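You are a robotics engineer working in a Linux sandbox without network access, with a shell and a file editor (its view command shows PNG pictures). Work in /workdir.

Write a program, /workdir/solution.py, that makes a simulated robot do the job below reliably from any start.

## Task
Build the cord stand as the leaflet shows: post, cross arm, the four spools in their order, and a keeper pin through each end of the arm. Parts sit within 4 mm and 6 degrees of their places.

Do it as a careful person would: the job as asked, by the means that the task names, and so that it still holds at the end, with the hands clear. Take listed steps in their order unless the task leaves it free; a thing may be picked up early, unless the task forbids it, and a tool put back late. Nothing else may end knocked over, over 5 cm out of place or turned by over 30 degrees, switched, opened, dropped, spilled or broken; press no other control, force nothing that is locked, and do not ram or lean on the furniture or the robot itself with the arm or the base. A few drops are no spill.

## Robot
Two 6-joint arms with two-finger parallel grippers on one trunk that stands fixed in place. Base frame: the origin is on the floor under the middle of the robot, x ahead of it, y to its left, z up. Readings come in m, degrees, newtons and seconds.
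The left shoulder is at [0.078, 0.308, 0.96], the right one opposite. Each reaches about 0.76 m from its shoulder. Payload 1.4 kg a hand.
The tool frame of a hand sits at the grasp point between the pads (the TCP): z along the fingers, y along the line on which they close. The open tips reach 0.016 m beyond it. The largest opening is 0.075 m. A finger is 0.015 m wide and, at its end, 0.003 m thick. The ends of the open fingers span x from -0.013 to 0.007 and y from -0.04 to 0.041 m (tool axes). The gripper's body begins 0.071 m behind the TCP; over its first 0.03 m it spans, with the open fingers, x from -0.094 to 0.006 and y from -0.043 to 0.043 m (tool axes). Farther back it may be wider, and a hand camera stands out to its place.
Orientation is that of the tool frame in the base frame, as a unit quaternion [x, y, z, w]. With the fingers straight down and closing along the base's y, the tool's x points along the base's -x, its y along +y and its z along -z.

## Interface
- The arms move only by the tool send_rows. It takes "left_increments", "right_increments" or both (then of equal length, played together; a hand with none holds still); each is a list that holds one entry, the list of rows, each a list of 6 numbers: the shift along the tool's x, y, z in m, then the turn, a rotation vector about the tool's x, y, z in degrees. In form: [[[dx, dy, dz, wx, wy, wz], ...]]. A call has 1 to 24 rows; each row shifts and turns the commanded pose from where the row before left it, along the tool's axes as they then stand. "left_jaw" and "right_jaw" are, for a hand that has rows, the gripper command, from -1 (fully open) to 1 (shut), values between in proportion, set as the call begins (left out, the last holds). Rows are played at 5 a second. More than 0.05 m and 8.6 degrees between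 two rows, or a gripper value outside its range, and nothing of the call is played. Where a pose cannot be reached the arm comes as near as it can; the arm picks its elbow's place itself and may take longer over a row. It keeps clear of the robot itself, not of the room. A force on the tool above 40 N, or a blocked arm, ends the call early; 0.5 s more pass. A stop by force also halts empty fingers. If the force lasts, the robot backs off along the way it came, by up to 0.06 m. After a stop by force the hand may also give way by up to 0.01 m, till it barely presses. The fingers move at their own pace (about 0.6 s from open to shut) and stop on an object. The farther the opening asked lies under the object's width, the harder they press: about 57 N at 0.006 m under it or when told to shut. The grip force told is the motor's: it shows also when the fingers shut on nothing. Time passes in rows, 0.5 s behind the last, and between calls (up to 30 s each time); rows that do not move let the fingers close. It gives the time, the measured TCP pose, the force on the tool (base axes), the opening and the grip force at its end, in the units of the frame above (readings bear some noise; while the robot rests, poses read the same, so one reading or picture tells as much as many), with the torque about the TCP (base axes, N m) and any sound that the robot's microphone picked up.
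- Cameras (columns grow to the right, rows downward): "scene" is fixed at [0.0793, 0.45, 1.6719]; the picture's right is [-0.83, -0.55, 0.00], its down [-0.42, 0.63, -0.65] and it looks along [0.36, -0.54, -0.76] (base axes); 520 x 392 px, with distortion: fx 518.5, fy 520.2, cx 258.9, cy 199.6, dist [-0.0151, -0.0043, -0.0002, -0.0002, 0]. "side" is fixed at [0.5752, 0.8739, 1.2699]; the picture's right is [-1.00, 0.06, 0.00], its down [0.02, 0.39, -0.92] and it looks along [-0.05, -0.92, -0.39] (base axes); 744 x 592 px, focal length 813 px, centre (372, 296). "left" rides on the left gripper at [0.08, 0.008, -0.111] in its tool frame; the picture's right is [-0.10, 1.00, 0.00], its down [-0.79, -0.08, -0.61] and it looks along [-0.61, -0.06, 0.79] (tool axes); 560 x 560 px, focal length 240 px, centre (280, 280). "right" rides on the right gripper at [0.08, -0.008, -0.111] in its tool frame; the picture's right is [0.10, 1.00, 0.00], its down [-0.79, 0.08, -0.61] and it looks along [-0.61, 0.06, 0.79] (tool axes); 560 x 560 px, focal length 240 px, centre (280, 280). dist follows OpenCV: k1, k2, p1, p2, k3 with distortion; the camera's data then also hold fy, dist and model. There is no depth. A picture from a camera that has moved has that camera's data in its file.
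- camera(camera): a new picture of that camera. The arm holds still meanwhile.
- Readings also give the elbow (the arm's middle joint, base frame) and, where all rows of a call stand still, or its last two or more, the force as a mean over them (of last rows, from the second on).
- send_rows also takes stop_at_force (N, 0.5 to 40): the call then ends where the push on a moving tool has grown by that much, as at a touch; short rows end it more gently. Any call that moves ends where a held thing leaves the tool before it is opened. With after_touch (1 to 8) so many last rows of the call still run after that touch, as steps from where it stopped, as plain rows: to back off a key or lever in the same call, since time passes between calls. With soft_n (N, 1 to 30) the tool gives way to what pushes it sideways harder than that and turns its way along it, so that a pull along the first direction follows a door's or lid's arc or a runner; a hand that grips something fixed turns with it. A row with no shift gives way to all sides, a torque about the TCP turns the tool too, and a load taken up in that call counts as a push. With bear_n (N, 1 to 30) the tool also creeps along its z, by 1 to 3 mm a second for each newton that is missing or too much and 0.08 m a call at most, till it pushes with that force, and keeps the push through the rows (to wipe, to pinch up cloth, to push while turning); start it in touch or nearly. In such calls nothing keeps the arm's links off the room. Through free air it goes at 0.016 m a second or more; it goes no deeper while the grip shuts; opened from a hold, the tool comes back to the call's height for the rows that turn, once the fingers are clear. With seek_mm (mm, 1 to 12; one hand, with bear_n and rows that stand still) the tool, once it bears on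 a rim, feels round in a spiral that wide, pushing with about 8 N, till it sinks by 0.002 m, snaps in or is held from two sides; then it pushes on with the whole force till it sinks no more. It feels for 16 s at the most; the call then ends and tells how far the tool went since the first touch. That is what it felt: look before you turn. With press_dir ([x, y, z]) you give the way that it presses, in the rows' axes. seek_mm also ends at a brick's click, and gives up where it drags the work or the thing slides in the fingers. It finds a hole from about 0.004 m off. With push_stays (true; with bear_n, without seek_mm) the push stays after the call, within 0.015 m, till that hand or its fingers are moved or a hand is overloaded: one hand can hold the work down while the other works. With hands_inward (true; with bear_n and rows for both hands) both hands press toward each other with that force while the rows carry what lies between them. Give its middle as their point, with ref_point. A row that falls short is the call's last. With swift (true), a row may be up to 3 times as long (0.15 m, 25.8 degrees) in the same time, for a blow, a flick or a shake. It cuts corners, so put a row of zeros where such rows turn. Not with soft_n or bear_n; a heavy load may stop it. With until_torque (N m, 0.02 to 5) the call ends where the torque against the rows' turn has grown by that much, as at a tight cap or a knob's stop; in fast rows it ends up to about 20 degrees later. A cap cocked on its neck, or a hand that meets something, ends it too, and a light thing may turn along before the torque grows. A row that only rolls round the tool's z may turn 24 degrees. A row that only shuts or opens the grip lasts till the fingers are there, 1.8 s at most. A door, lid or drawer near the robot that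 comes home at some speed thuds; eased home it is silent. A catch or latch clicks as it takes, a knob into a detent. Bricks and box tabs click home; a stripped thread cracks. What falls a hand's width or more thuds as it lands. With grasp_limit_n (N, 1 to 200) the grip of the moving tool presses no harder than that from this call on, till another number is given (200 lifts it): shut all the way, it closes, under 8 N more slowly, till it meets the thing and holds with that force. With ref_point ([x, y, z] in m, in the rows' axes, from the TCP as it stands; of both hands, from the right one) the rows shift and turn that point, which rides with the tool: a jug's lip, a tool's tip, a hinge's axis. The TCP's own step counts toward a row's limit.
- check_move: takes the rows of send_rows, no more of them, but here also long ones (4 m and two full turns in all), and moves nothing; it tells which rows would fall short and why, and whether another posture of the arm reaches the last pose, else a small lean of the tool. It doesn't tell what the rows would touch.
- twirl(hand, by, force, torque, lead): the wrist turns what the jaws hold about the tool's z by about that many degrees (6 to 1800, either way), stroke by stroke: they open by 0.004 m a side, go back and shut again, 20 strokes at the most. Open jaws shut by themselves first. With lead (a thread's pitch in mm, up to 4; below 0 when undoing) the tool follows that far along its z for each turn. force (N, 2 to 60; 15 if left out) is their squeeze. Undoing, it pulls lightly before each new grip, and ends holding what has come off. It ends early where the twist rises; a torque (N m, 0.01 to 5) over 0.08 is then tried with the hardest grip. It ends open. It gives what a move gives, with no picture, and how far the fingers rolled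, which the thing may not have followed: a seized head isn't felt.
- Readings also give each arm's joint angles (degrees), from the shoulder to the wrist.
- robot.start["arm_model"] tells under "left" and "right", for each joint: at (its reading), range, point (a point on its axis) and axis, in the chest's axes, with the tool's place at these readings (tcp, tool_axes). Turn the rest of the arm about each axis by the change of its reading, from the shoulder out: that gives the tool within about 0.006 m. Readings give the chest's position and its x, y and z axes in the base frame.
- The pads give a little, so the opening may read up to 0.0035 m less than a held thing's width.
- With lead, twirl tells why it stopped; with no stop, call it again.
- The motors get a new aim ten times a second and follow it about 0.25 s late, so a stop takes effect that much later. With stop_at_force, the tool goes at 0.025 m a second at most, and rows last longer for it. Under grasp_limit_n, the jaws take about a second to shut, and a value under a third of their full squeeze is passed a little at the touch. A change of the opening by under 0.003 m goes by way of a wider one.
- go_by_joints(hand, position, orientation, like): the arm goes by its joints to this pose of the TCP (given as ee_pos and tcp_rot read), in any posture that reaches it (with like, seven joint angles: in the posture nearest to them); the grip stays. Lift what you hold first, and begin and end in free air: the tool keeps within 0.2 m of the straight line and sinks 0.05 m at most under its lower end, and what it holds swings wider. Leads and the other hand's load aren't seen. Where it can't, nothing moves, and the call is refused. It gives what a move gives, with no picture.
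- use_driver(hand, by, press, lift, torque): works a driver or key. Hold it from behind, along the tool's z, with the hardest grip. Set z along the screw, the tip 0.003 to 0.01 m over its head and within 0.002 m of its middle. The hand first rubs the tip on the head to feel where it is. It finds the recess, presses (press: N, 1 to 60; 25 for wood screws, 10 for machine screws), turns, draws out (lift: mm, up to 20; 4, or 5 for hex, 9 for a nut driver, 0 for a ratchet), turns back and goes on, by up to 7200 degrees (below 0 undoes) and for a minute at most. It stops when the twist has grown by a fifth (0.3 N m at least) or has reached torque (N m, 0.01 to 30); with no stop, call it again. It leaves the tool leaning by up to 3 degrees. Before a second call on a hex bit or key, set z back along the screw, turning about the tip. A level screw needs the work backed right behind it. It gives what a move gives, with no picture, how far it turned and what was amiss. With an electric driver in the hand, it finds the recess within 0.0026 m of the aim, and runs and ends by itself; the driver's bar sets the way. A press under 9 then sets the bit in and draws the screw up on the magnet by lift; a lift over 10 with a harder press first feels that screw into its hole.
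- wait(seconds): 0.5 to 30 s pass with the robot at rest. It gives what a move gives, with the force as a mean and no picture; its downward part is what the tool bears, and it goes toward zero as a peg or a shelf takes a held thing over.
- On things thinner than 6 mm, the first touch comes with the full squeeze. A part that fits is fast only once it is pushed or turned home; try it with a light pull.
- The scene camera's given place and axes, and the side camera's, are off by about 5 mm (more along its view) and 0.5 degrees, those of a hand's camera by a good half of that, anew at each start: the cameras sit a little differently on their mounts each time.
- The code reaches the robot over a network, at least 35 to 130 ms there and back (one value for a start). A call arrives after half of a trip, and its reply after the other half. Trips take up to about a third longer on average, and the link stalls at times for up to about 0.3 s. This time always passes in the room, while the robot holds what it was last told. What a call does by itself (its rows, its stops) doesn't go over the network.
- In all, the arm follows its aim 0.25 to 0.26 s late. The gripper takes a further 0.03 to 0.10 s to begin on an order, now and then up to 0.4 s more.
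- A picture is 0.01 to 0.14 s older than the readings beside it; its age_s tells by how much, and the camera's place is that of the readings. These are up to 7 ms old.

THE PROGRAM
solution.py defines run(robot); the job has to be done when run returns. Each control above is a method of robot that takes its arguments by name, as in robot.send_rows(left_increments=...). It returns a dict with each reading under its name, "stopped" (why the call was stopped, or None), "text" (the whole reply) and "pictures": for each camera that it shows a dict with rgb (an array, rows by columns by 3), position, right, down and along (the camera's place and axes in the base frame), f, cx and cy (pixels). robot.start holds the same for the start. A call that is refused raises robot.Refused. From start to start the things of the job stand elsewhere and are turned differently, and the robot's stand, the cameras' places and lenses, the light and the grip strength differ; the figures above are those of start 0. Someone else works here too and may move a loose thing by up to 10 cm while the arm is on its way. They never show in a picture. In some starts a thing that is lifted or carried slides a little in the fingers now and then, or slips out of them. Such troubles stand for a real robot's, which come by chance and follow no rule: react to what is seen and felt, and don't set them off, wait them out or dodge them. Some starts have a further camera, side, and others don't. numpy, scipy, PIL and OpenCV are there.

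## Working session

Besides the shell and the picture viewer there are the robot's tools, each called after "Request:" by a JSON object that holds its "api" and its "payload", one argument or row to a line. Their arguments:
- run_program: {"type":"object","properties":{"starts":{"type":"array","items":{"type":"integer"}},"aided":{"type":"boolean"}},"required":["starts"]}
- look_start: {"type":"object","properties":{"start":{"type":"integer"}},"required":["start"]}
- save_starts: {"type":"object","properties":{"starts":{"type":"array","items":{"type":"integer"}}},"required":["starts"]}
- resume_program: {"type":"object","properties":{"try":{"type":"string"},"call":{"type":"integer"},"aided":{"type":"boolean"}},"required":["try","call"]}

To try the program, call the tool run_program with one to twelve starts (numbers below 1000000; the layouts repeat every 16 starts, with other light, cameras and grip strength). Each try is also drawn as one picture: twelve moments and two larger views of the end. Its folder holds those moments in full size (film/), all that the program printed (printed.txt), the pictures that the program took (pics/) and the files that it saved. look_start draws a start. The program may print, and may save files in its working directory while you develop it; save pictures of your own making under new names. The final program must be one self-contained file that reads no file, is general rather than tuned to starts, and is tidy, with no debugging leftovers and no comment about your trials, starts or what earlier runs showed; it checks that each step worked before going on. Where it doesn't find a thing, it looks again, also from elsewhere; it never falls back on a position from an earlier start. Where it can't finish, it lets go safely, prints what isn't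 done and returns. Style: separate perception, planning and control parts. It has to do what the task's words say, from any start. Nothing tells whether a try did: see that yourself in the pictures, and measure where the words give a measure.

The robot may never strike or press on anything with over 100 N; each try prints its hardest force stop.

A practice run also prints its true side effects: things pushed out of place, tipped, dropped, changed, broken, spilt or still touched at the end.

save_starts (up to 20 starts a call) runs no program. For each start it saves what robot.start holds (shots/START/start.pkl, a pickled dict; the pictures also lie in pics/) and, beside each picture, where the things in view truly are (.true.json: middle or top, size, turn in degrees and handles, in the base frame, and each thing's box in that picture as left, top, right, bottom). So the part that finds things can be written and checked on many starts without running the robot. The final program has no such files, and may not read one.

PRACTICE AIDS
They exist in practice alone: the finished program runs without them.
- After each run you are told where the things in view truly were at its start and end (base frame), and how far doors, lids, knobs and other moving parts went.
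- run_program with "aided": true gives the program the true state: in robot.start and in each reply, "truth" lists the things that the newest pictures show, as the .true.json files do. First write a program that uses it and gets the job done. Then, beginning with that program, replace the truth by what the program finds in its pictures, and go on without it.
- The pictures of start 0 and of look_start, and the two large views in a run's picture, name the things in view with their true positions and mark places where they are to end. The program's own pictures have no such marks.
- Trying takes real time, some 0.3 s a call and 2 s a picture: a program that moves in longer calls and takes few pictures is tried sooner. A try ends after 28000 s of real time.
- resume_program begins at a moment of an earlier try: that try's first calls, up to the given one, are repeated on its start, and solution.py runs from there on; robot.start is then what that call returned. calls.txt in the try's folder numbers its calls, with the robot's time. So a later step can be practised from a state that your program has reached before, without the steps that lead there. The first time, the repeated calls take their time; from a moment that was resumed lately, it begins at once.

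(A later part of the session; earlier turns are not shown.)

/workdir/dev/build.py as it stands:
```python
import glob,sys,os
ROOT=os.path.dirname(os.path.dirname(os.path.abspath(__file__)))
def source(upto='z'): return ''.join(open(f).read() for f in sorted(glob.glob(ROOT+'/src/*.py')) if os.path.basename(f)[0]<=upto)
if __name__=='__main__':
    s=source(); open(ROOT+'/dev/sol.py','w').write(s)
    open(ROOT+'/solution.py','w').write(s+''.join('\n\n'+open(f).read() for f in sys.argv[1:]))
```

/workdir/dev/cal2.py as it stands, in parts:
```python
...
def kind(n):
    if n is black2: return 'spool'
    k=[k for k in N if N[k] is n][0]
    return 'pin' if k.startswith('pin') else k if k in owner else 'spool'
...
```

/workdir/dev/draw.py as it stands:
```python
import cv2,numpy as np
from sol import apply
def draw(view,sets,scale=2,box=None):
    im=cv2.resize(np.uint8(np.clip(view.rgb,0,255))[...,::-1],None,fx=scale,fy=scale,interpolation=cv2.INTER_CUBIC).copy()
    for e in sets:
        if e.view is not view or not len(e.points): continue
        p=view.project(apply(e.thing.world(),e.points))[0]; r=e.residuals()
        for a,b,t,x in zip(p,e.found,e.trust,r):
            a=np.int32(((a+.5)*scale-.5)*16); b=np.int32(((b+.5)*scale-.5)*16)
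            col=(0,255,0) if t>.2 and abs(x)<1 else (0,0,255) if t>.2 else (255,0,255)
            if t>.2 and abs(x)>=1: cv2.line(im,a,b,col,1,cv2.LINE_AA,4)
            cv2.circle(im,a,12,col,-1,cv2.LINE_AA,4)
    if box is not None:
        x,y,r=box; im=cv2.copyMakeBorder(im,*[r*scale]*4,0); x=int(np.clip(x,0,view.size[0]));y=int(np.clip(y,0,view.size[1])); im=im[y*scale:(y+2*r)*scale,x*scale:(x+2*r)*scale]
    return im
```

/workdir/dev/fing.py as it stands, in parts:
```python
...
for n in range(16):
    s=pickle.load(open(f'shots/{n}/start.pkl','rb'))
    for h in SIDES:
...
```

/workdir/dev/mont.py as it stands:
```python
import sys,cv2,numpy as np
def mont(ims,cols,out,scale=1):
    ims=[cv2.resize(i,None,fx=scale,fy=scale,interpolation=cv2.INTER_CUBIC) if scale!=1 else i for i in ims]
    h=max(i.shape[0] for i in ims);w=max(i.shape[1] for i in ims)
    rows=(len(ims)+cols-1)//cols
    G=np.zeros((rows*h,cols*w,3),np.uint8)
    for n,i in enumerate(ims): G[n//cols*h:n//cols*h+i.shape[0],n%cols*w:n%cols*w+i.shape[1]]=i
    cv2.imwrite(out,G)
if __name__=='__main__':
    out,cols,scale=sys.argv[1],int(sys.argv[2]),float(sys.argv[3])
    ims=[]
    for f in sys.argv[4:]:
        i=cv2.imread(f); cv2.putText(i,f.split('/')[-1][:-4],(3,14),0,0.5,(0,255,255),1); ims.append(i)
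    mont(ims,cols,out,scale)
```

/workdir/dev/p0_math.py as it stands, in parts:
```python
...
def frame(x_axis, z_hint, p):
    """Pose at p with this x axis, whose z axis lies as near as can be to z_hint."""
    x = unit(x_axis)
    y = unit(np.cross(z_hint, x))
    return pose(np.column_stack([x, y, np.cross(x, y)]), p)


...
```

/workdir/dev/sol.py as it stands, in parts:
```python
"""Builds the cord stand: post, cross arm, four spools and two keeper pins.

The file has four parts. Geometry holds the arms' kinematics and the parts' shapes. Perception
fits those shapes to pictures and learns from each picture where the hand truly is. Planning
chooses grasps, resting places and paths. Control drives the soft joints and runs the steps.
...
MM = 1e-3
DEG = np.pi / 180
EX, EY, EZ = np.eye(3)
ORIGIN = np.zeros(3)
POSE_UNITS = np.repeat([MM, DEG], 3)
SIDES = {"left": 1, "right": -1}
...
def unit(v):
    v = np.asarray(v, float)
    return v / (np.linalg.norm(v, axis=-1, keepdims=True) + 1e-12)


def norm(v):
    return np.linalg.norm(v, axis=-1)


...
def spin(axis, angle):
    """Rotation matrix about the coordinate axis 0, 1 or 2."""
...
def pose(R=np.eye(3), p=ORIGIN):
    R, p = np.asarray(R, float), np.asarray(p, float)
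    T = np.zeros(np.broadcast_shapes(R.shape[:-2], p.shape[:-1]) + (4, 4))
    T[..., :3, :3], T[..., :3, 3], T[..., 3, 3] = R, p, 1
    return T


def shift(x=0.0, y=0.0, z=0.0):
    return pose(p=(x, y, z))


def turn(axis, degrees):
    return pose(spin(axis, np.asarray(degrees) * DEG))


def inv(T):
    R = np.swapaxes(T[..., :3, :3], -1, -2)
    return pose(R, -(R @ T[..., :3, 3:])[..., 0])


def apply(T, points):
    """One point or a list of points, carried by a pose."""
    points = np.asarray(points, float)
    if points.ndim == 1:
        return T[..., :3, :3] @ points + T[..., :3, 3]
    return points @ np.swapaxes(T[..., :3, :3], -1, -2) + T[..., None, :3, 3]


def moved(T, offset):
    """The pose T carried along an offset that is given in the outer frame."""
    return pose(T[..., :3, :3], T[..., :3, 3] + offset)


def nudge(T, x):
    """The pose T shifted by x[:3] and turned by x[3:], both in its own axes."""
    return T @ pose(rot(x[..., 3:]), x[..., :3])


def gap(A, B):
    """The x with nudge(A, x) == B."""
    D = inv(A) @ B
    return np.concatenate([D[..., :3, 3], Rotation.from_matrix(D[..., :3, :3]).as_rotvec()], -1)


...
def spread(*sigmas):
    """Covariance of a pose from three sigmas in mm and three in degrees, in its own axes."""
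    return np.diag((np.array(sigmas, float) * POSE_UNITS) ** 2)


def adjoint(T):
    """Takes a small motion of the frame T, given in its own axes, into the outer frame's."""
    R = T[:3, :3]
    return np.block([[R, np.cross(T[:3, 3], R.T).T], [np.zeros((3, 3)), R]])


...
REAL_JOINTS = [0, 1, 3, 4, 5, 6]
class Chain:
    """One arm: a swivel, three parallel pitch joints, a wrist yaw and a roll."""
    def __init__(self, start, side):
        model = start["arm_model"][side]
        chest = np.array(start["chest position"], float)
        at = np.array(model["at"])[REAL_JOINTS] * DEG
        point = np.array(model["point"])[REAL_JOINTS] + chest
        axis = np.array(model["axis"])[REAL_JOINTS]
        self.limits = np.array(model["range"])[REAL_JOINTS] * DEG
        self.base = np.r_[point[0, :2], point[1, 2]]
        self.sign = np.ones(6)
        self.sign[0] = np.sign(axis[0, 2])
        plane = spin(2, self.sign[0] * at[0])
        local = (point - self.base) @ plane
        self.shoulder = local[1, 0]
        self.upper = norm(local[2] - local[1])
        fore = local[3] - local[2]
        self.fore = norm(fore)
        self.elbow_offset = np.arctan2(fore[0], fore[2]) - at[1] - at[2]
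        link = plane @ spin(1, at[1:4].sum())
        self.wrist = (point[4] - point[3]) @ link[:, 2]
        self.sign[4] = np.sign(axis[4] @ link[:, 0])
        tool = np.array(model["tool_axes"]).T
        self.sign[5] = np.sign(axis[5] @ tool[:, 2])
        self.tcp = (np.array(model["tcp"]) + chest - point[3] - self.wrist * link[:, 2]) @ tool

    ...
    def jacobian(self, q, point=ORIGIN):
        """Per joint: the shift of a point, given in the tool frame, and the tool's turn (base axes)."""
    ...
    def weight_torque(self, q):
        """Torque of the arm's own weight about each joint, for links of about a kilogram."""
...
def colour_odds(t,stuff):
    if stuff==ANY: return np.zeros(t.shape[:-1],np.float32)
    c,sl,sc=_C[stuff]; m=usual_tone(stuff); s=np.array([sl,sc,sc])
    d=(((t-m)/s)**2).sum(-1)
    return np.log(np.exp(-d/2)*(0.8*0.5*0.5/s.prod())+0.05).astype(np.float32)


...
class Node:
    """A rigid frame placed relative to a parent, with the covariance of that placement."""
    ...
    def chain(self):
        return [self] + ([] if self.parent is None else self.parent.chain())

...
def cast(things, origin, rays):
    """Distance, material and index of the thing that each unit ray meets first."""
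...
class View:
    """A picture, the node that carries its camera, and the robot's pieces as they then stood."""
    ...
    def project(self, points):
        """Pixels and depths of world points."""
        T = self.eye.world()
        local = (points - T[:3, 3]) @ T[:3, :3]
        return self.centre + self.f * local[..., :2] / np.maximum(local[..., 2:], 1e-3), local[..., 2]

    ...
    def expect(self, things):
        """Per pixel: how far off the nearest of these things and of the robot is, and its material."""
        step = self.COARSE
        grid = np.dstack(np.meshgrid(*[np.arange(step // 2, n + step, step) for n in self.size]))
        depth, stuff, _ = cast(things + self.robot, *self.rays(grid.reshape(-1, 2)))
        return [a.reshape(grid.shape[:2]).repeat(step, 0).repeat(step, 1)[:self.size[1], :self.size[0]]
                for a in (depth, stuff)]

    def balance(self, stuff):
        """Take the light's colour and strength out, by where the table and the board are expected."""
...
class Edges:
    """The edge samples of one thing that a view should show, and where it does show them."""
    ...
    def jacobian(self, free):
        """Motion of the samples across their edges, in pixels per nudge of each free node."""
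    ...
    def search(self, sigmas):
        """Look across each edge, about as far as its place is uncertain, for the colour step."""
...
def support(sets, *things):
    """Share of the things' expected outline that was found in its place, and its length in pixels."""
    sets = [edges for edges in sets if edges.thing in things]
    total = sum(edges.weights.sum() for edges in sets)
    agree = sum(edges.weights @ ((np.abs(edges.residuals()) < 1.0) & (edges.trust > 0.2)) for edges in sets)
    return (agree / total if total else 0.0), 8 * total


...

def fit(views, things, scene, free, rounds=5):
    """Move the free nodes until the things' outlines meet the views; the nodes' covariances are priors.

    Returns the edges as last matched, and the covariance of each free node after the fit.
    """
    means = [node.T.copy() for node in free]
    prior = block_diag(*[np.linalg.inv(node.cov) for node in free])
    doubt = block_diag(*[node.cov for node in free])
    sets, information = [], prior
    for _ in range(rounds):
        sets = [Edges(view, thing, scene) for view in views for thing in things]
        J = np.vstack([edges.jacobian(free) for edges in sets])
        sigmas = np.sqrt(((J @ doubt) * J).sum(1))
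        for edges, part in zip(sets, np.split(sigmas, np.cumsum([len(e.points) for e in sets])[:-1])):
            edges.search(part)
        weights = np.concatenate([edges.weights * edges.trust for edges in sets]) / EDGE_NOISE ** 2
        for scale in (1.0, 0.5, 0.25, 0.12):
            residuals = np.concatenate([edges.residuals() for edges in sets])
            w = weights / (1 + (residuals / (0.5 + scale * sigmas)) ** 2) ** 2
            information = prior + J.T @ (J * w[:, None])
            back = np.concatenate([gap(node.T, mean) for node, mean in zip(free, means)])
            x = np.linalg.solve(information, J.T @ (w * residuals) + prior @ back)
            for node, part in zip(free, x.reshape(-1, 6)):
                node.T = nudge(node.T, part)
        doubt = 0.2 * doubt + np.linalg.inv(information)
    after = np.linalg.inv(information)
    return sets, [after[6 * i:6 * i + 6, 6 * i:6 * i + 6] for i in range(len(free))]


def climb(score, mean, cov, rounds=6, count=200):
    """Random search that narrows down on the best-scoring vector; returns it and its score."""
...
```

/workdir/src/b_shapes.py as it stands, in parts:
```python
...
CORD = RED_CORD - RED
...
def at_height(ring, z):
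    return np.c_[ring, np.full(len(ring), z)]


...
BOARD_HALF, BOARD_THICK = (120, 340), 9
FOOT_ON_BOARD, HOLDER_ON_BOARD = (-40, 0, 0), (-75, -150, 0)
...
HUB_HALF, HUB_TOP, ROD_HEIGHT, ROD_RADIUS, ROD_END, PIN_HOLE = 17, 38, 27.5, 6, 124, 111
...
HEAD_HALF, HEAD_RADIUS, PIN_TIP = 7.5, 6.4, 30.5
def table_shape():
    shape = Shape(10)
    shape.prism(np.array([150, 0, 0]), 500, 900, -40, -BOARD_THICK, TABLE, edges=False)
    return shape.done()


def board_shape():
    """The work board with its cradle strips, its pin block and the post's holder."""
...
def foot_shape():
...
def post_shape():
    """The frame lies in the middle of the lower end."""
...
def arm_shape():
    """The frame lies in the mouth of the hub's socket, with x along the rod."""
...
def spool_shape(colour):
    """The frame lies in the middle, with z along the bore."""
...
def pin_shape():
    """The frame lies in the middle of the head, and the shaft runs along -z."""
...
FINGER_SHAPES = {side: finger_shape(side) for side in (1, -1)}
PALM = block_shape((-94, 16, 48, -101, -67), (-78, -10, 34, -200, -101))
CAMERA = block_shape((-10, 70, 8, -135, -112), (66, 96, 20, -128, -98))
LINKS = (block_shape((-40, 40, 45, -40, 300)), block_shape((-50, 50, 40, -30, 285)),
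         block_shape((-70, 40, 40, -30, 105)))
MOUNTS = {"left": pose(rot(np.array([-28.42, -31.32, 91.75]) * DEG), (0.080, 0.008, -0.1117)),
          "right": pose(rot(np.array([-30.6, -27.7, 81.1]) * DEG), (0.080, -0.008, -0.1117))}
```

```bash
cd /workdir; sed -i 's/^FINGER = .*/FINGER = ((-70, -62, 16.7, 15.7), (-53.5, -49.9, 9.5, 20.7), (-13.1, -26.3, 7.1, 6.7), (14.6, -6.3, 6.0, 2.6))/' src/b_shapes.py
cd src; cat > e_world.py <<'EOF'


# ----------------------------------------------------------------------------
# What is known: the robot's own body, and the things on the table
# ----------------------------------------------------------------------------

class Calibration:
    """A Kalman filter for the difference between an arm's motors and its true joints and tool."""

    BASE, TIP, OFFSET, SAG, PLAY, LOCAL = (slice(k, k + 6) for k in range(0, 36, 6))
    LOCAL_SIGMA = np.array([0.06, 0.06, 0.08, 0.14, 0.12, 0.12]) * DEG

    def __init__(self, chain):
        self.chain = chain
        self.x = np.zeros(36)
        self.x[self.PLAY] = -0.12 * DEG
        self.P = block_diag(spread(12, 12, 12, 0.4, 0.5, 0.5), spread(0.7, 0.7, 0.7, 0.3, 0.3, 0.3),
                            np.diag((np.array([1.0, 1.0, 1.0, 3.0, 3.0, 2.5]) * DEG) ** 2),
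                            np.diag((np.array([0.01, 0.1, 0.15, 0.7, 0.8, 0.5]) * DEG) ** 2),
                            np.eye(6) * (0.1 * DEG) ** 2, np.diag(self.LOCAL_SIGMA ** 2))

    def bend(self, torque, slack):
        """True joint angles less motor angles."""
        x = self.x
        return x[self.OFFSET] + x[self.SAG] * torque + x[self.PLAY] * slack + x[self.LOCAL]

    def base(self):
        return nudge(pose(p=self.chain.base), self.x[self.BASE]) @ pose(p=-self.chain.base)

    def frames(self, q):
        """True poses of the links and the tool at true joint angles."""
        base = self.base()
        *links, tool = (base @ T for T in self.chain.frames(q))
        return [*links, nudge(tool, self.x[self.TIP])]

    def fk(self, q):
        return self.frames(q)[3]

    def ik(self, T):
        return self.chain.ik(inv(self.base()) @ T @ inv(nudge(np.eye(4), self.x[self.TIP])))

    def margin(self, q):
        return np.minimum(self.chain.margin(q), self.chain.margin(q - self.x[self.OFFSET]))

    def sensitivity(self, q, torque, slack):
        """The tool's motion, in its own axes, per unit of each unknown."""
        tool = self.chain.fk(q)
        joints = block_diag(tool[:3, :3].T, tool[:3, :3].T) @ self.chain.jacobian(q)
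        return np.hstack([adjoint(inv(tool) @ pose(p=self.chain.base)), np.eye(6),
                          joints, joints * torque, joints * slack, joints])

    def travel(self, angle):
        """What was learned only for the last posture fades as the joints move away from it."""
        keep = np.ones(36)
        keep[self.LOCAL] = np.exp(-angle / (25 * DEG))
        self.x *= keep
        self.P *= np.outer(keep, keep)
        self.P[self.LOCAL, self.LOCAL] += np.diag((1 - keep[self.LOCAL] ** 2) * self.LOCAL_SIGMA ** 2)

    def absorb(self, H, before, after, change):
        """Take in a fit that moved the tool by change and shrank its covariance from before to after."""
        gain = self.P @ H.T @ np.linalg.inv(before)
        self.x += gain @ change
        self.P -= gain @ (before - after) @ gain.T


class Body:
    """One arm as it truly stands: joints, tool, fingers, camera and what it holds."""

    READING_NOISE = spread(0.15, 0.15, 0.15, 0.04, 0.04, 0.04)
    GEAR_PLAY = 0.15 * DEG

    def __init__(self, start, side):
        self.side = side
        self.chain = Chain(start, side)
        self.model = Calibration(self.chain)
        self.mount, self.mount_cov = MOUNTS[side], spread(2, 2, 3.5, 0.25, 0.25, 0.25)
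        self.held = None
        self.motors, self.slack = None, np.zeros(6)
        self.read(start)

    def read(self, reply):
        """Take in a reading; the TCP's place refines the rounded joint angles."""
        motors = np.array(reply[self.side + "_joint angles"])[REAL_JOINTS] * DEG
        J = self.chain.jacobian(motors)[:3]
        miss = np.array(reply[self.side + "_ee_pos"]) - self.chain.fk(motors)[:3, 3]
        motors += J.T @ np.linalg.solve(J @ J.T + 0.12 ** 2 * np.eye(3), miss)
        if self.motors is not None:
            change = motors - self.motors
            self.slack = np.clip(self.slack + change * (np.abs(change) > 0.11 * DEG) / self.GEAR_PLAY, -1, 1)
            self.model.travel(np.maximum(np.abs(change) - 0.11 * DEG, 0).sum())
        self.motors, self.opening = motors, reply[self.side + "_grip_width"]
        self.force = np.array(reply[self.side + "_wrist_force"])
        self.place()

    def load_torque(self, q):
        """Torque of the held part's weight about each joint."""
        if self.held is None:
            return np.zeros(6)
        return -9.81 * self.held.kind.mass * self.chain.jacobian(q, apply(self.held.T, self.held.shape.centre))[2]

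    def torque(self, q):
        return self.chain.weight_torque(q) + self.load_torque(q)

    def place(self):
        """Make new nodes for the present posture; earlier views keep the old ones."""
        torque = self.torque(self.motors)
        self.q = self.motors + self.model.bend(torque, self.slack)
        self.H = self.model.sensitivity(self.q, torque, self.slack)
        *links, tool = self.model.frames(self.q)
        self.tool = Node(tool, cov=self.H @ self.model.P @ self.H.T + self.READING_NOISE)
        self.eye = Node(self.mount, self.tool, cov=self.mount_cov)
        self.fingers = [Node(shift(y=k * self.opening / 2), self.tool, FINGER_SHAPES[k]) for k in (1, -1)]
        self.links = [Node(T, None, shape) for T, shape in zip(links, LINKS)]
        self.palm, self.camera = Node(np.eye(4), self.tool, PALM), Node(np.eye(4), self.tool, CAMERA)
        if self.held is not None:
            self.held.parent = self.tool

    def pieces(self):
        return self.fingers + self.links + [self.palm, self.camera]


class Rest:
    """A way in which a part can lie, and the patch by which it then shows from above."""

    def __init__(self, R, anchor, sway, height, length, width, stuffs):
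        self.T = pose(R) @ pose(p=-np.array(anchor) * MM)
        self.sway = np.array(sway) * DEG
        self.height, self.length, self.width, self.stuffs = height * MM, length * MM, width * MM, stuffs


class Kind:
    """A sort of part: its shape, mass, the turns that leave it the same, and the ways it lies."""

    def __init__(self, name, shape, mass, twins, rests):
        self.name, self.shape, self.mass, self.twins, self.rests = name, shape, mass, twins, rests
        self.round = len(twins) > 4


class Part(Node):
    """A part of the kit. It is lost (place unknown), loose, held or built in."""

    def __init__(self, name, kind):
        super().__init__(np.eye(4), None, kind.shape, None)
        self.name, self.kind, self.state = name, kind, "lost"

    def centre(self):
        return apply(self.world(), self.shape.centre)


ON_SIDE = spin(1, np.pi / 2)
AROUND = turn(2, np.arange(0, 360, 10))


def post_kind():
    return Kind("post", post_shape(), 0.04, turn(2, [0, 90, 180, 270]),
                [Rest(ON_SIDE, (0, 0, 62), (4, 4), 14, 100, 16, [WOOD]),
                 Rest(np.eye(3), (0, 0, 62), (0.3, 0.3), 62, 16, 16, [WOOD])])


def arm_kind():
    rests = [Rest(spin(0, roll * DEG), (0, 0, ROD_HEIGHT), (4, 12), height, 236, 8, [STEEL, WOOD])
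             for roll, height in ((0, 26), (90, 17), (180, 11))]
    return Kind("arm", arm_shape(), 0.12, turn(2, [0, 180]), rests)


def spool_kind(colour):
    stuffs = [colour, colour + CORD]
    return Kind("spool", spool_shape(colour), 0.04, np.vstack([AROUND, AROUND @ turn(0, 180)]),
                [Rest(ON_SIDE, ORIGIN, (9, 0.1), 24, 34, 34, stuffs),
                 Rest(np.eye(3), ORIGIN, (5, 5), 20, 34, 34, stuffs)])


def pin_kind():
    return Kind("pin", pin_shape(), 0.005, AROUND,
                [Rest(ON_SIDE, ORIGIN, (5, 0.1), 6.4, 9, 9, [YELLOW]),
                 Rest(np.eye(3), ORIGIN, (1, 1), PIN_TIP, 9, 9, [YELLOW]),
                 Rest(spin(0, np.pi), ORIGIN, (1, 1), HEAD_HALF, 9, 9, [YELLOW])])


class World:
    """The things on the table. The board's pose, once found, anchors the world frame."""

    CELL = 2 * MM
    AREA = np.array([[-0.28, -0.64], [0.30, 0.64]])

    def __init__(self):
        self.board = Node(np.eye(4), None, board_shape())
        self.table = Node(np.eye(4), self.board, table_shape())
        self.foot = Node(pose(p=np.array(FOOT_ON_BOARD) * MM), self.board, foot_shape(),
                         spread(2, 2, 0.05, 0.02, 0.02, 1))
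        self.post, self.arm = Part("post", post_kind()), Part("cross arm", arm_kind())
        self.spools = [Part(name + " spool", spool_kind(colour)) for name, colour
                       in (("red", RED), ("black", BLACK), ("blue", BLUE), ("green", GREEN))]
        pin = pin_kind()
        self.pins = [Part("keeper pin", pin), Part("keeper pin", pin)]
        self.parts = [self.post, self.arm, *self.spools, *self.pins]
        self.cells = np.dstack(np.meshgrid(*[np.arange(a, b, self.CELL) for a, b in self.AREA.T], indexing="ij"))
        self.chart()

    def chart(self):
        """Map the height and material of whatever a part can lie on, in the board's frame."""
        far, T = 1000.0, self.board.world()
        rays = unit(at_height(self.cells.reshape(-1, 2), -far)) @ T[:3, :3].T
        depth, stuff, _ = cast(self.furniture(), apply(T, far * EZ), rays)
        self.heights = (far + depth * (rays @ T[:3, 2])).reshape(self.cells.shape[:2])
        self.stuffs = stuff.reshape(self.cells.shape[:2])

    def ground(self, points):
        """Height of the surface under world points."""
        T = self.board.T
        index = np.round((((points - T[:3, 3]) @ T[:3, :2]) - self.AREA[0]) / self.CELL).astype(int)
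        index = np.clip(index, 0, np.array(self.heights.shape) - 1)
        return T[2, 3] + self.heights[index[..., 0], index[..., 1]]

    def set_down(self, T, shape):
        """The poses T, raised or lowered until the shape just touches the surface."""
        points = apply(T, shape.probes)
        return moved(T, (self.ground(points) - points[..., 2]).max(-1)[..., None] * EZ)

    def furniture(self):
        return [self.table, self.board, self.foot]

    def with_state(self, *states):
        return [part for part in self.parts if part.state in states]

    def things(self, *but):
        """Everything whose place is known."""
        return self.furniture() + [part for part in self.with_state("loose", "held", "built") if part not in but]

    def sockets(self, part):
        """Poses in which the board holds such a part upright."""
        places = {"post": [HOLDER_ON_BOARD], "pin": [(-75.1, y, PIN_TIP + 1) for y in (-225.2, -280.2)]}
        return [self.board.T @ pose(p=np.array(p) * MM) for p in places.get(part.kind.name, ())]
EOF
cat > f_eyes.py <<'EOF'


# ----------------------------------------------------------------------------
# Looking: the board, the hands' true places, and the parts
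# ----------------------------------------------------------------------------

def lookup(image, pixels, outside):
    """Nearest-pixel values of an image."""
    index = np.round(np.clip(pixels, -2, 9999)).astype(int)
    within = (index >= 0).all(-1) & (index < image.shape[1::-1]).all(-1)
    return np.where(within, image[index[..., 1] * within, index[..., 0] * within], outside)


class Evidence:
    """How much better each pixel of a view suits a part than what is known to be there."""

    def __init__(self, view, things):
        self.view = view
        self.depth, stuff = view.expect(things)
        self.usual = np.zeros(stuff.shape, np.float32)
        for known in np.unique(stuff):
            self.usual[stuff == known] = colour_odds(view.tones[stuff == known], known)
        self.plain = cv2.morphologyEx(stuff.astype(np.uint8), cv2.MORPH_GRADIENT, np.ones((3, 3))) == 0
        self.floor = np.maximum(colour_odds(view.tones, TABLE), colour_odds(view.tones, BOARD)) > -1
        self._gains = {}

    def gain(self, stuff):
        if stuff not in self._gains:
            odds = colour_odds(self.view.tones, stuff) - self.usual
            self._gains[stuff] = (np.tanh(odds / 2) * self.plain).astype(np.float32)
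        return self._gains[stuff]

    def visible(self, points):
        """Pixels of world points, their distances, and which of them nothing known hides."""
        pixels, depth = self.view.project(points)
        distance = norm(points - self.view.eye.world()[:3, 3])
        return pixels, distance, (depth > 0.03) & (lookup(self.depth, pixels, 0) > distance - 4 * MM)

    def vote(self, shape, T):
        """For each pose of a shape: the gain over its visible skin, and that skin's size in pixels."""
        points = apply(T, shape.skin)
        pixels, distance, seen = self.visible(points)
        normals = shape.skin_normals @ np.swapaxes(T[..., :3, :3], -1, -2)
        facing = ((self.view.eye.world()[:3, 3] - points) * normals).sum(-1) / distance
        area = seen * np.maximum(facing, 0) * shape.skin_area * (self.view.f / distance) ** 2
        gains = np.zeros(area.shape)
        for stuff in np.unique(shape.skin_stuff):
            some = shape.skin_stuff == stuff
            gains[..., some] = lookup(self.gain(stuff), pixels[..., some, :], 0)
        return (gains * area).sum(-1), area.sum(-1)


class Finder:
    """Searches a set of views for parts whose place is not known."""

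    def __init__(self, world, views):
        self.world, self.views = world, views
        self.evidence = [Evidence(view, world.things()) for view in views]

    def _from_above(self, height, image_of):
        """An image of every view, laid on the map at a height and averaged; and the number of views."""
        world = self.world
        level = np.minimum(world.heights, 0)[::2, ::2, None] + height
        points = apply(world.board.T, np.dstack([world.cells[::2, ::2], level]))
        total, count = np.zeros(level.shape[:2], np.float32), np.zeros(level.shape[:2], np.float32)
        for evidence in self.evidence:
            pixels, distance, seen = evidence.visible(points)
            weight = seen * np.minimum(evidence.view.f / distance / 600, 1)
            total += weight * lookup(image_of(evidence), pixels, 0)
            count += weight
        return total / (count + 0.2), points

    def _candidates(self, rest, near):
        """Places and headings (x, y, yaw) at which the map shows the patch of a part lying so."""
        cell = 2 * self.world.CELL
        gain, points = self._from_above(rest.height, lambda e: np.max([e.gain(s) for s in rest.stuffs], 0))
        surround = cv2.blur(self._from_above(0, lambda e: e.floor)[0], (25, 25))
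        gain = gain - 0.5 * np.maximum(cv2.blur(gain, (25, 25)), 0) - 2 * np.maximum(0.3 - surround, 0)
        reach = int(rest.length / cell / 2) + 2
        offsets = np.dstack(np.mgrid[-reach:reach + 1, -reach:reach + 1]) * cell
        yaws = np.arange(0, 180, 3 if rest.length > 2 * rest.width else 180) * DEG
        responses = []
        for yaw in yaws:
            along = np.abs(offsets @ spin(2, yaw)[:2, :2])
            kernel = np.clip((np.array([rest.length, rest.width]) / 2 - along) / cell + 0.5, 0, 1).prod(2)
            responses.append(cv2.filter2D(gain.astype(np.float32), -1, kernel / kernel.sum()))
        best, heading = np.max(responses, 0), yaws[np.argmax(responses, 0)]
        if near is not None:
            best[norm(points[..., :2] - near[0][:2]) > near[1]] = -1
        found = []
        while len(found) < 3 and best.max() > 0.08:
            at = np.unravel_index(best.argmax(), best.shape)
            found.append((*points[at][:2], heading[at] + np.arctan2(*self.world.board.T[1::-1, 0])))
            best[norm(points[..., :2] - points[at][:2]) < max(0.02, rest.length / 3)] = -1
        return found

    def merit(self, shape, T):
        """The mean gain over the shape's skin; a pose that shows little of it counts for less."""
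        votes = [evidence.vote(shape, T) for evidence in self.evidence]
        return sum(gain / np.sqrt(area + 20) for gain, area in votes)

    def _settle(self, part, rest, x, y, yaw):
        """The resting pose near a candidate that best explains the colours."""
        def poses(v):
            R = spin(2, v[:, 2]) @ spin(1, v[:, 3]) @ spin(0, v[:, 4])
            return self.world.set_down(pose(R, at_height(v[:, :2], 0)) @ rest.T, part.shape)

        def score(v):
            return self.merit(part.shape, poses(v)) - 0.15 * ((v[:, 3:] / rest.sway) ** 2).sum(1)

        long = rest.length > 2 * rest.width
        yaws = yaw + np.arange(0, 360, 180 if long else 15) * DEG
        first = np.array([(x, y, a, 0, 0) for a in yaws])
        sigmas = np.r_[5 * MM, 5 * MM, (2 if long else 20) * DEG, rest.sway]
        best, merit = climb(score, first[score(first).argmax()], np.diag(sigmas ** 2), 5, 80)
        return merit, poses(best[None])[0]

    def find(self, part, near=None):
        """Look for one part, anywhere or within near = (point, radius). True if it was found."""
        world = self.world
        guesses = [(self.merit(part.shape, T) + 5, T) for T in world.sockets(part)
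                   if near is None or norm(T[:2, 3] - near[0][:2]) < near[1]]
        sockets = list(guesses)
        guesses = [self._settle(part, rest, *at) for rest in part.kind.rests for at in self._candidates(rest, near)]
        guesses = sockets + sorted(guesses, key=lambda guess: -guess[0])[:4]
        others, results = world.things(part), []
        for merit, T in guesses:
            trial = Node(T, None, part.shape, loose_doubt(part.kind, T, 2.5, 5))
            sets, _ = fit(self.views, [trial], others + [trial], [trial], 4)
            share, length = support(sets, trial)
            votes = np.sum([evidence.vote(part.shape, trial.T) for evidence in self.evidence], 0)
            colour = votes[0] / (votes[1] + 10)
            room = min(thing.shape.distance(apply(inv(thing.world()) @ trial.T, part.shape.probes)).min()
                       for thing in others if not (thing is world.board and any(T is S for _, S in sockets)))
            results.append((share + 0.5 * colour, share, colour, length, room, merit, trial.T))
            self.log.append((part.name, *results[-1]))
        results = [r for r in results if r[1] > 0.5 and r[2] > 0.05 and r[3] > 25 and r[4] > -5 * MM]
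        if not results:
            return False
        part.T, part.parent, part.state = max(results, key=lambda r: r[0])[-1], None, "loose"
        self.evidence = [Evidence(view, world.things()) for view in self.views]
        return True

    log = []


def loose_doubt(kind, T, mm, degrees):
    """Covariance for a part that lies at about T: its height is known better than its place."""
    R = T[:3, :3]
    doubt = block_diag(R.T, R.T) @ spread(mm, mm, mm / 2.5, degrees, degrees, degrees) @ block_diag(R, R)
    if kind.round:
        doubt[5, :], doubt[:, 5], doubt[5, 5] = 0, 0, (0.05 * DEG) ** 2
    to_centre = adjoint(pose(p=kind.shape.centre))
    return to_centre @ doubt @ to_centre.T


class Eyes:
    """Takes pictures and keeps the world and the bodies true to them."""

    def __init__(self, robot, world, bodies):
        self.robot, self.world, self.bodies = robot, world, bodies
        self.fixed = {}
        for name in ("scene", "side"):
            picture = robot.start["pictures"].get(name)
            if picture is not None:
                axes = np.column_stack([picture["right"], picture["down"], picture["along"]])
                self.fixed[name] = Node(pose(Rotation.from_matrix(axes).as_matrix(), picture["position"]),
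                                        cov=spread(8, 8, 14, 0.7, 0.7, 0.7))

    def _take(self, name):
        picture = self.robot.camera(camera=name)["pictures"][name]
        own = self.bodies.get(name)
        pieces = [piece for body in self.bodies.values() if body is not own for piece in body.pieces()]
        if own is None:
            return View(picture, self.fixed[name], pieces)
        return View(picture, own.eye, pieces + own.fingers + [own.palm])

    def _blueness(self, view, blur):
        """+1 where a view shows the board, -1 where it doesn't, 0 where the robot is in the way."""
        free = cv2.erode((view.expect([])[1] == ANY).astype(np.uint8), np.ones((9, 9)))
        blue = np.tanh(6 * (view.tones[..., 2] - view.tones[..., 1] - 0.18))
        return cv2.GaussianBlur(blue * free, (0, 0), blur)

    def _board_pattern(self):
        """Points on and around the board, in its frame, with +1 for those that are blue."""
        world = self.world
        points = np.dstack([world.cells, world.heights])[::5, ::5].reshape(-1, 3)
        signs = np.where(world.stuffs[::5, ::5].ravel() == BOARD, 1.0, -1.0)
        near = (np.abs(points[:, :2]) < (np.array(BOARD_HALF) + 45) * MM).all(1)
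        return points[near], signs[near]

    def find_board(self, hand_views=()):
        """Place the board, and with it the world, by the fixed cameras. True if it shows."""
        views = [self._take(name) for name in self.fixed] + list(hand_views)
        maps = [self._blueness(view, 2) for view in views]
        points, signs = self._board_pattern()

        def poses(v):
            return pose(spin(2, v[:, 3]), v[:, :3])

        def score(v):
            placed = apply(poses(v), points)
            agree = sum(lookup(image, view.project(placed)[0], 0) @ signs for view, image in zip(views, maps))
            return agree - 8 * ((v[:, 2] - 0.75) / 0.015) ** 2

        cov = np.diag(np.array([0.08, 0.12, 0.01, 6 * DEG]) ** 2)
        best, agreement = climb(score, np.array([0.47, 0, 0.75, 0]), cov, 9)
        if agreement < 0.25 * len(points):
            return False
        self.world.board.T = poses(best[None])[0]
        for view in views[:len(self.fixed)]:
            self._register(view, view.eye, True)
        return True

    def _align(self, view, node):
        """Bring a camera whose place is known only roughly near enough for the edges to be found."""
        points, signs = self._board_pattern()
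        points = apply(self.world.board.T, points)
        first, eye_in_node = node.T, inv(node.world()) @ view.eye.world()
        depth = view.project(points)[1]
        weights = signs * np.clip(view.f / np.maximum(depth, 0.1) / 600, 0, 1.5) * (depth > 0.05)
        image, precision = self._blueness(view, 2), np.linalg.inv(node.cov)

        def score(x):
            local = apply(inv(nudge(first, x) @ eye_in_node), points)
            pixels = view.centre + view.f * local[..., :2] / np.maximum(local[..., 2:], 1e-3)
            return lookup(image, pixels, 0) @ weights - 2 * ((x @ precision) * x).sum(1)

        return nudge(first, climb(score, np.zeros(6), 1.5 * node.cov, 8)[0])

    def _register(self, view, node, rough):
        """Fit a camera's node to the board and the stand. Returns its covariance then, or None."""
        world = self.world
        landmarks = [world.board, world.foot] + world.with_state("built")
        first, foot, cov = node.T, world.foot.T, node.cov
        tones = view.tones.copy()
        for attempt in range(rough, 3):
            node.T, node.cov, world.foot.T, view.tones = first, cov * (1, 1, 9)[attempt], foot, tones.copy()
            guess = self._align(view, node) if attempt else first
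            node.T = guess
            view.balance(view.expect(world.things())[1])
            node.T = first
            sets, (after, foot_after) = fit([view], landmarks, world.things(), [node, world.foot], 5,
                                            (guess, spread(5, 5, 5, 1, 1, 1)) if attempt else None)
            view.share, view.length = support(sets, *landmarks)
            view.sets = sets
            if view.share > 0.6 or view.length < 60:
                world.foot.cov = foot_after + spread(0.1, 0.1, 0.001, 0.001, 0.001, 0.05)
                node.cov = after + spread(0.1, 0.1, 0.1, 0.01, 0.01, 0.01)
                return np.linalg.inv(np.linalg.inv(after) + np.linalg.inv(cov) * (attempt == 2) * 8 / 9)
        node.T, node.cov, world.foot.T = first, cov, foot
        return None

    def _fit_mount(self, view, body):
        """The fingers' outline tells how the camera sits on the hand."""
        sets, (cov,) = fit([view], body.fingers, [], [body.eye], 4)
        if support(sets, *body.fingers)[0] > 0.6:
            body.mount, body.mount_cov = body.eye.T, cov + spread(0.2, 0.2, 0.2, 0.02, 0.02, 0.02)
            body.mount_pictures += 1
        body.eye.T = body.mount

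    def look(self, name):
        """A new picture, with its camera placed by what it shows."""
        view = self._take(name)
        body = self.bodies.get(name)
        if body is None:
            self._register(view, view.eye, False)
            return view
        if body.mount_pictures < 3 and body.held is None and body.opening > 0.07:
            self._fit_mount(view, body)
        tool, predicted, before = body.tool, body.tool.T, body.tool.cov
        after = self._register(view, tool, np.trace(before[3:, 3:]) > (1.2 * DEG) ** 2)
        if after is not None:
            body.model.absorb(body.H, before, after, gap(predicted, tool.T))
            body.q = body.model.ik(tool.T)
        return view
EOF
python - <<'EOF'
import re
p='/workdir/src/d_fit.py'; s=open(p).read()
s=s.replace('def fit(views, things, scene, free, rounds=5):','def fit(views, things, scene, free, rounds=5, head_start=None):')
s=s.replace('''    Returns the edges as last matched, and the covariance of each free node after the fit.''','''    head_start is a better guess for the first node, with its covariance. Returns the edges as
    last matched, and the covariance of each free node after the fit.''')
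s=s.replace('''    sets, information = [], prior
''','''    if head_start is not None:
        free[0].T = head_start[0]
        doubt[:6, :6] = np.linalg.inv(prior[:6, :6] + np.linalg.inv(head_start[1]))
    sets, information = [], prior
''')
open(p,'w').write(s)
p='/workdir/src/e_world.py'; s=open(p).read()
s=s.replace('''        self.held = None
        self.motors''','''        self.mount_pictures, self.held = 0, None
        self.motors''')
open(p,'w').write(s)
EOF
cd /workdir; python dev/build.py; cat > dev/t_start.py <<'EOF'
import sys,pickle,time,json,glob; sys.path.insert(0,'dev')
from sol import *
from mont import mont
from draw import draw
np.set_printoptions(precision=2,suppress=True,linewidth=200)
def truth(n):
    d={}
    for f in glob.glob(f'shots/{n%16}/pics/*.true.json')+glob.glob(f'shots/{n}/pics/*.true.json'):
        for t in json.load(open(f))['things']: d[(t['name'],tuple(t['centre']))]=t
    return list(d.values())
class Still:
    def __init__(s,n): s.start=pickle.load(open(f'shots/{n}/start.pkl','rb'))
    def camera(s,camera): return s.start
def one(n,verbose=True):
    t0=time.time(); robot=Still(n); W=World(); B={h:Body(robot.start,h) for h in SIDES}; E=Eyes(robot,W,B)
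    T=truth(n); foot=[t for t in T if 'foot' in t['name']][0]['centre']; bt=np.array([foot[0]+.04,foot[1],.749])
    ok=E.find_board(); print(n,ok,gap(pose(p=bt),W.board.T)/POSE_UNITS,round(time.time()-t0,1),end=' ')
    V=[E.look(c) for c in robot.start['pictures']]
    print([(round(float(v.share),2),int(v.length)) for v in V],round(time.time()-t0,1))
    Finder.log.clear(); F=Finder(W,V)
    for p in W.parts:
        t1=time.time(); ok=F.find(p); key={'post':'post','cross arm':'cross','keeper pin':'pin'}.get(p.name,p.name.split()[0])
        c=apply(inv(W.board.T),p.centre())+bt; tt=[t for t in T if key in t['name']]
        if tt:
            t=min(tt,key=lambda t:norm(c-t['centre'])); e=(c-t['centre'])*1000
        if verbose and (not ok or not tt or norm(e)>4): print('   ',p.name,ok,e if tt else None,round(time.time()-t1,1),[np.array(l[2:7]) for l in Finder.log if l[0]==p.name])
    print('    time',round(time.time()-t0,1))
    return W,B,E,V
if __name__=='__main__':
    ims=[]
    for n in map(int,sys.argv[1:]):
        W,B,E,V=one(n)
        for v in V:
            sets=[Edges(v,t,W.things()) for t in W.things()]
            for e in sets: e.search(np.ones(len(e.points)))
            ims.append(cv2.resize(draw(v,sets),(900,int(900*v.size[1]/v.size[0])),interpolation=cv2.INTER_AREA)[:680])
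    mont(ims[:8],2 if len(ims)<5 else 4,'v/a.png',1 if len(ims)<5 else .55)
EOF
python dev/t_start.py 1
```

```text
1 True [ 6.39 -2.06 -0.54  0.    0.    0.13] 2.2 /workdir/dev/sol.py:84: RuntimeWarning: invalid value encountered in matmul
  return points @ np.swapaxes(T[..., :3, :3], -1, -2) + T[..., None, :3, 3]
/workdir/dev/sol.py:989: RuntimeWarning: invalid value encountered in cast
  index = np.round(np.clip(pixels, -2, 9999)).astype(int)
Traceback (most recent call last):
  File "/workdir/dev/t_start.py", line 32, in <module>
    W,B,E,V=one(n)
            ~~~^^^
  File "/workdir/dev/t_start.py", line 18, in one
    V=[E.look(c) for c in robot.start['pictures']]
       ~~~~~~^^^
  File "/workdir/dev/sol.py", line 1252, in look
    after = self._register(view, tool, np.trace(before[3:, 3:]) > (1.2 * DEG) ** 2)
  File "/workdir/dev/sol.py", line 1217, in _register
    for attempt in range(rough, 3):
                   ~~~~~^^^^^^^^^^
TypeError: 'numpy.bool' object cannot be interpreted as an integer
```

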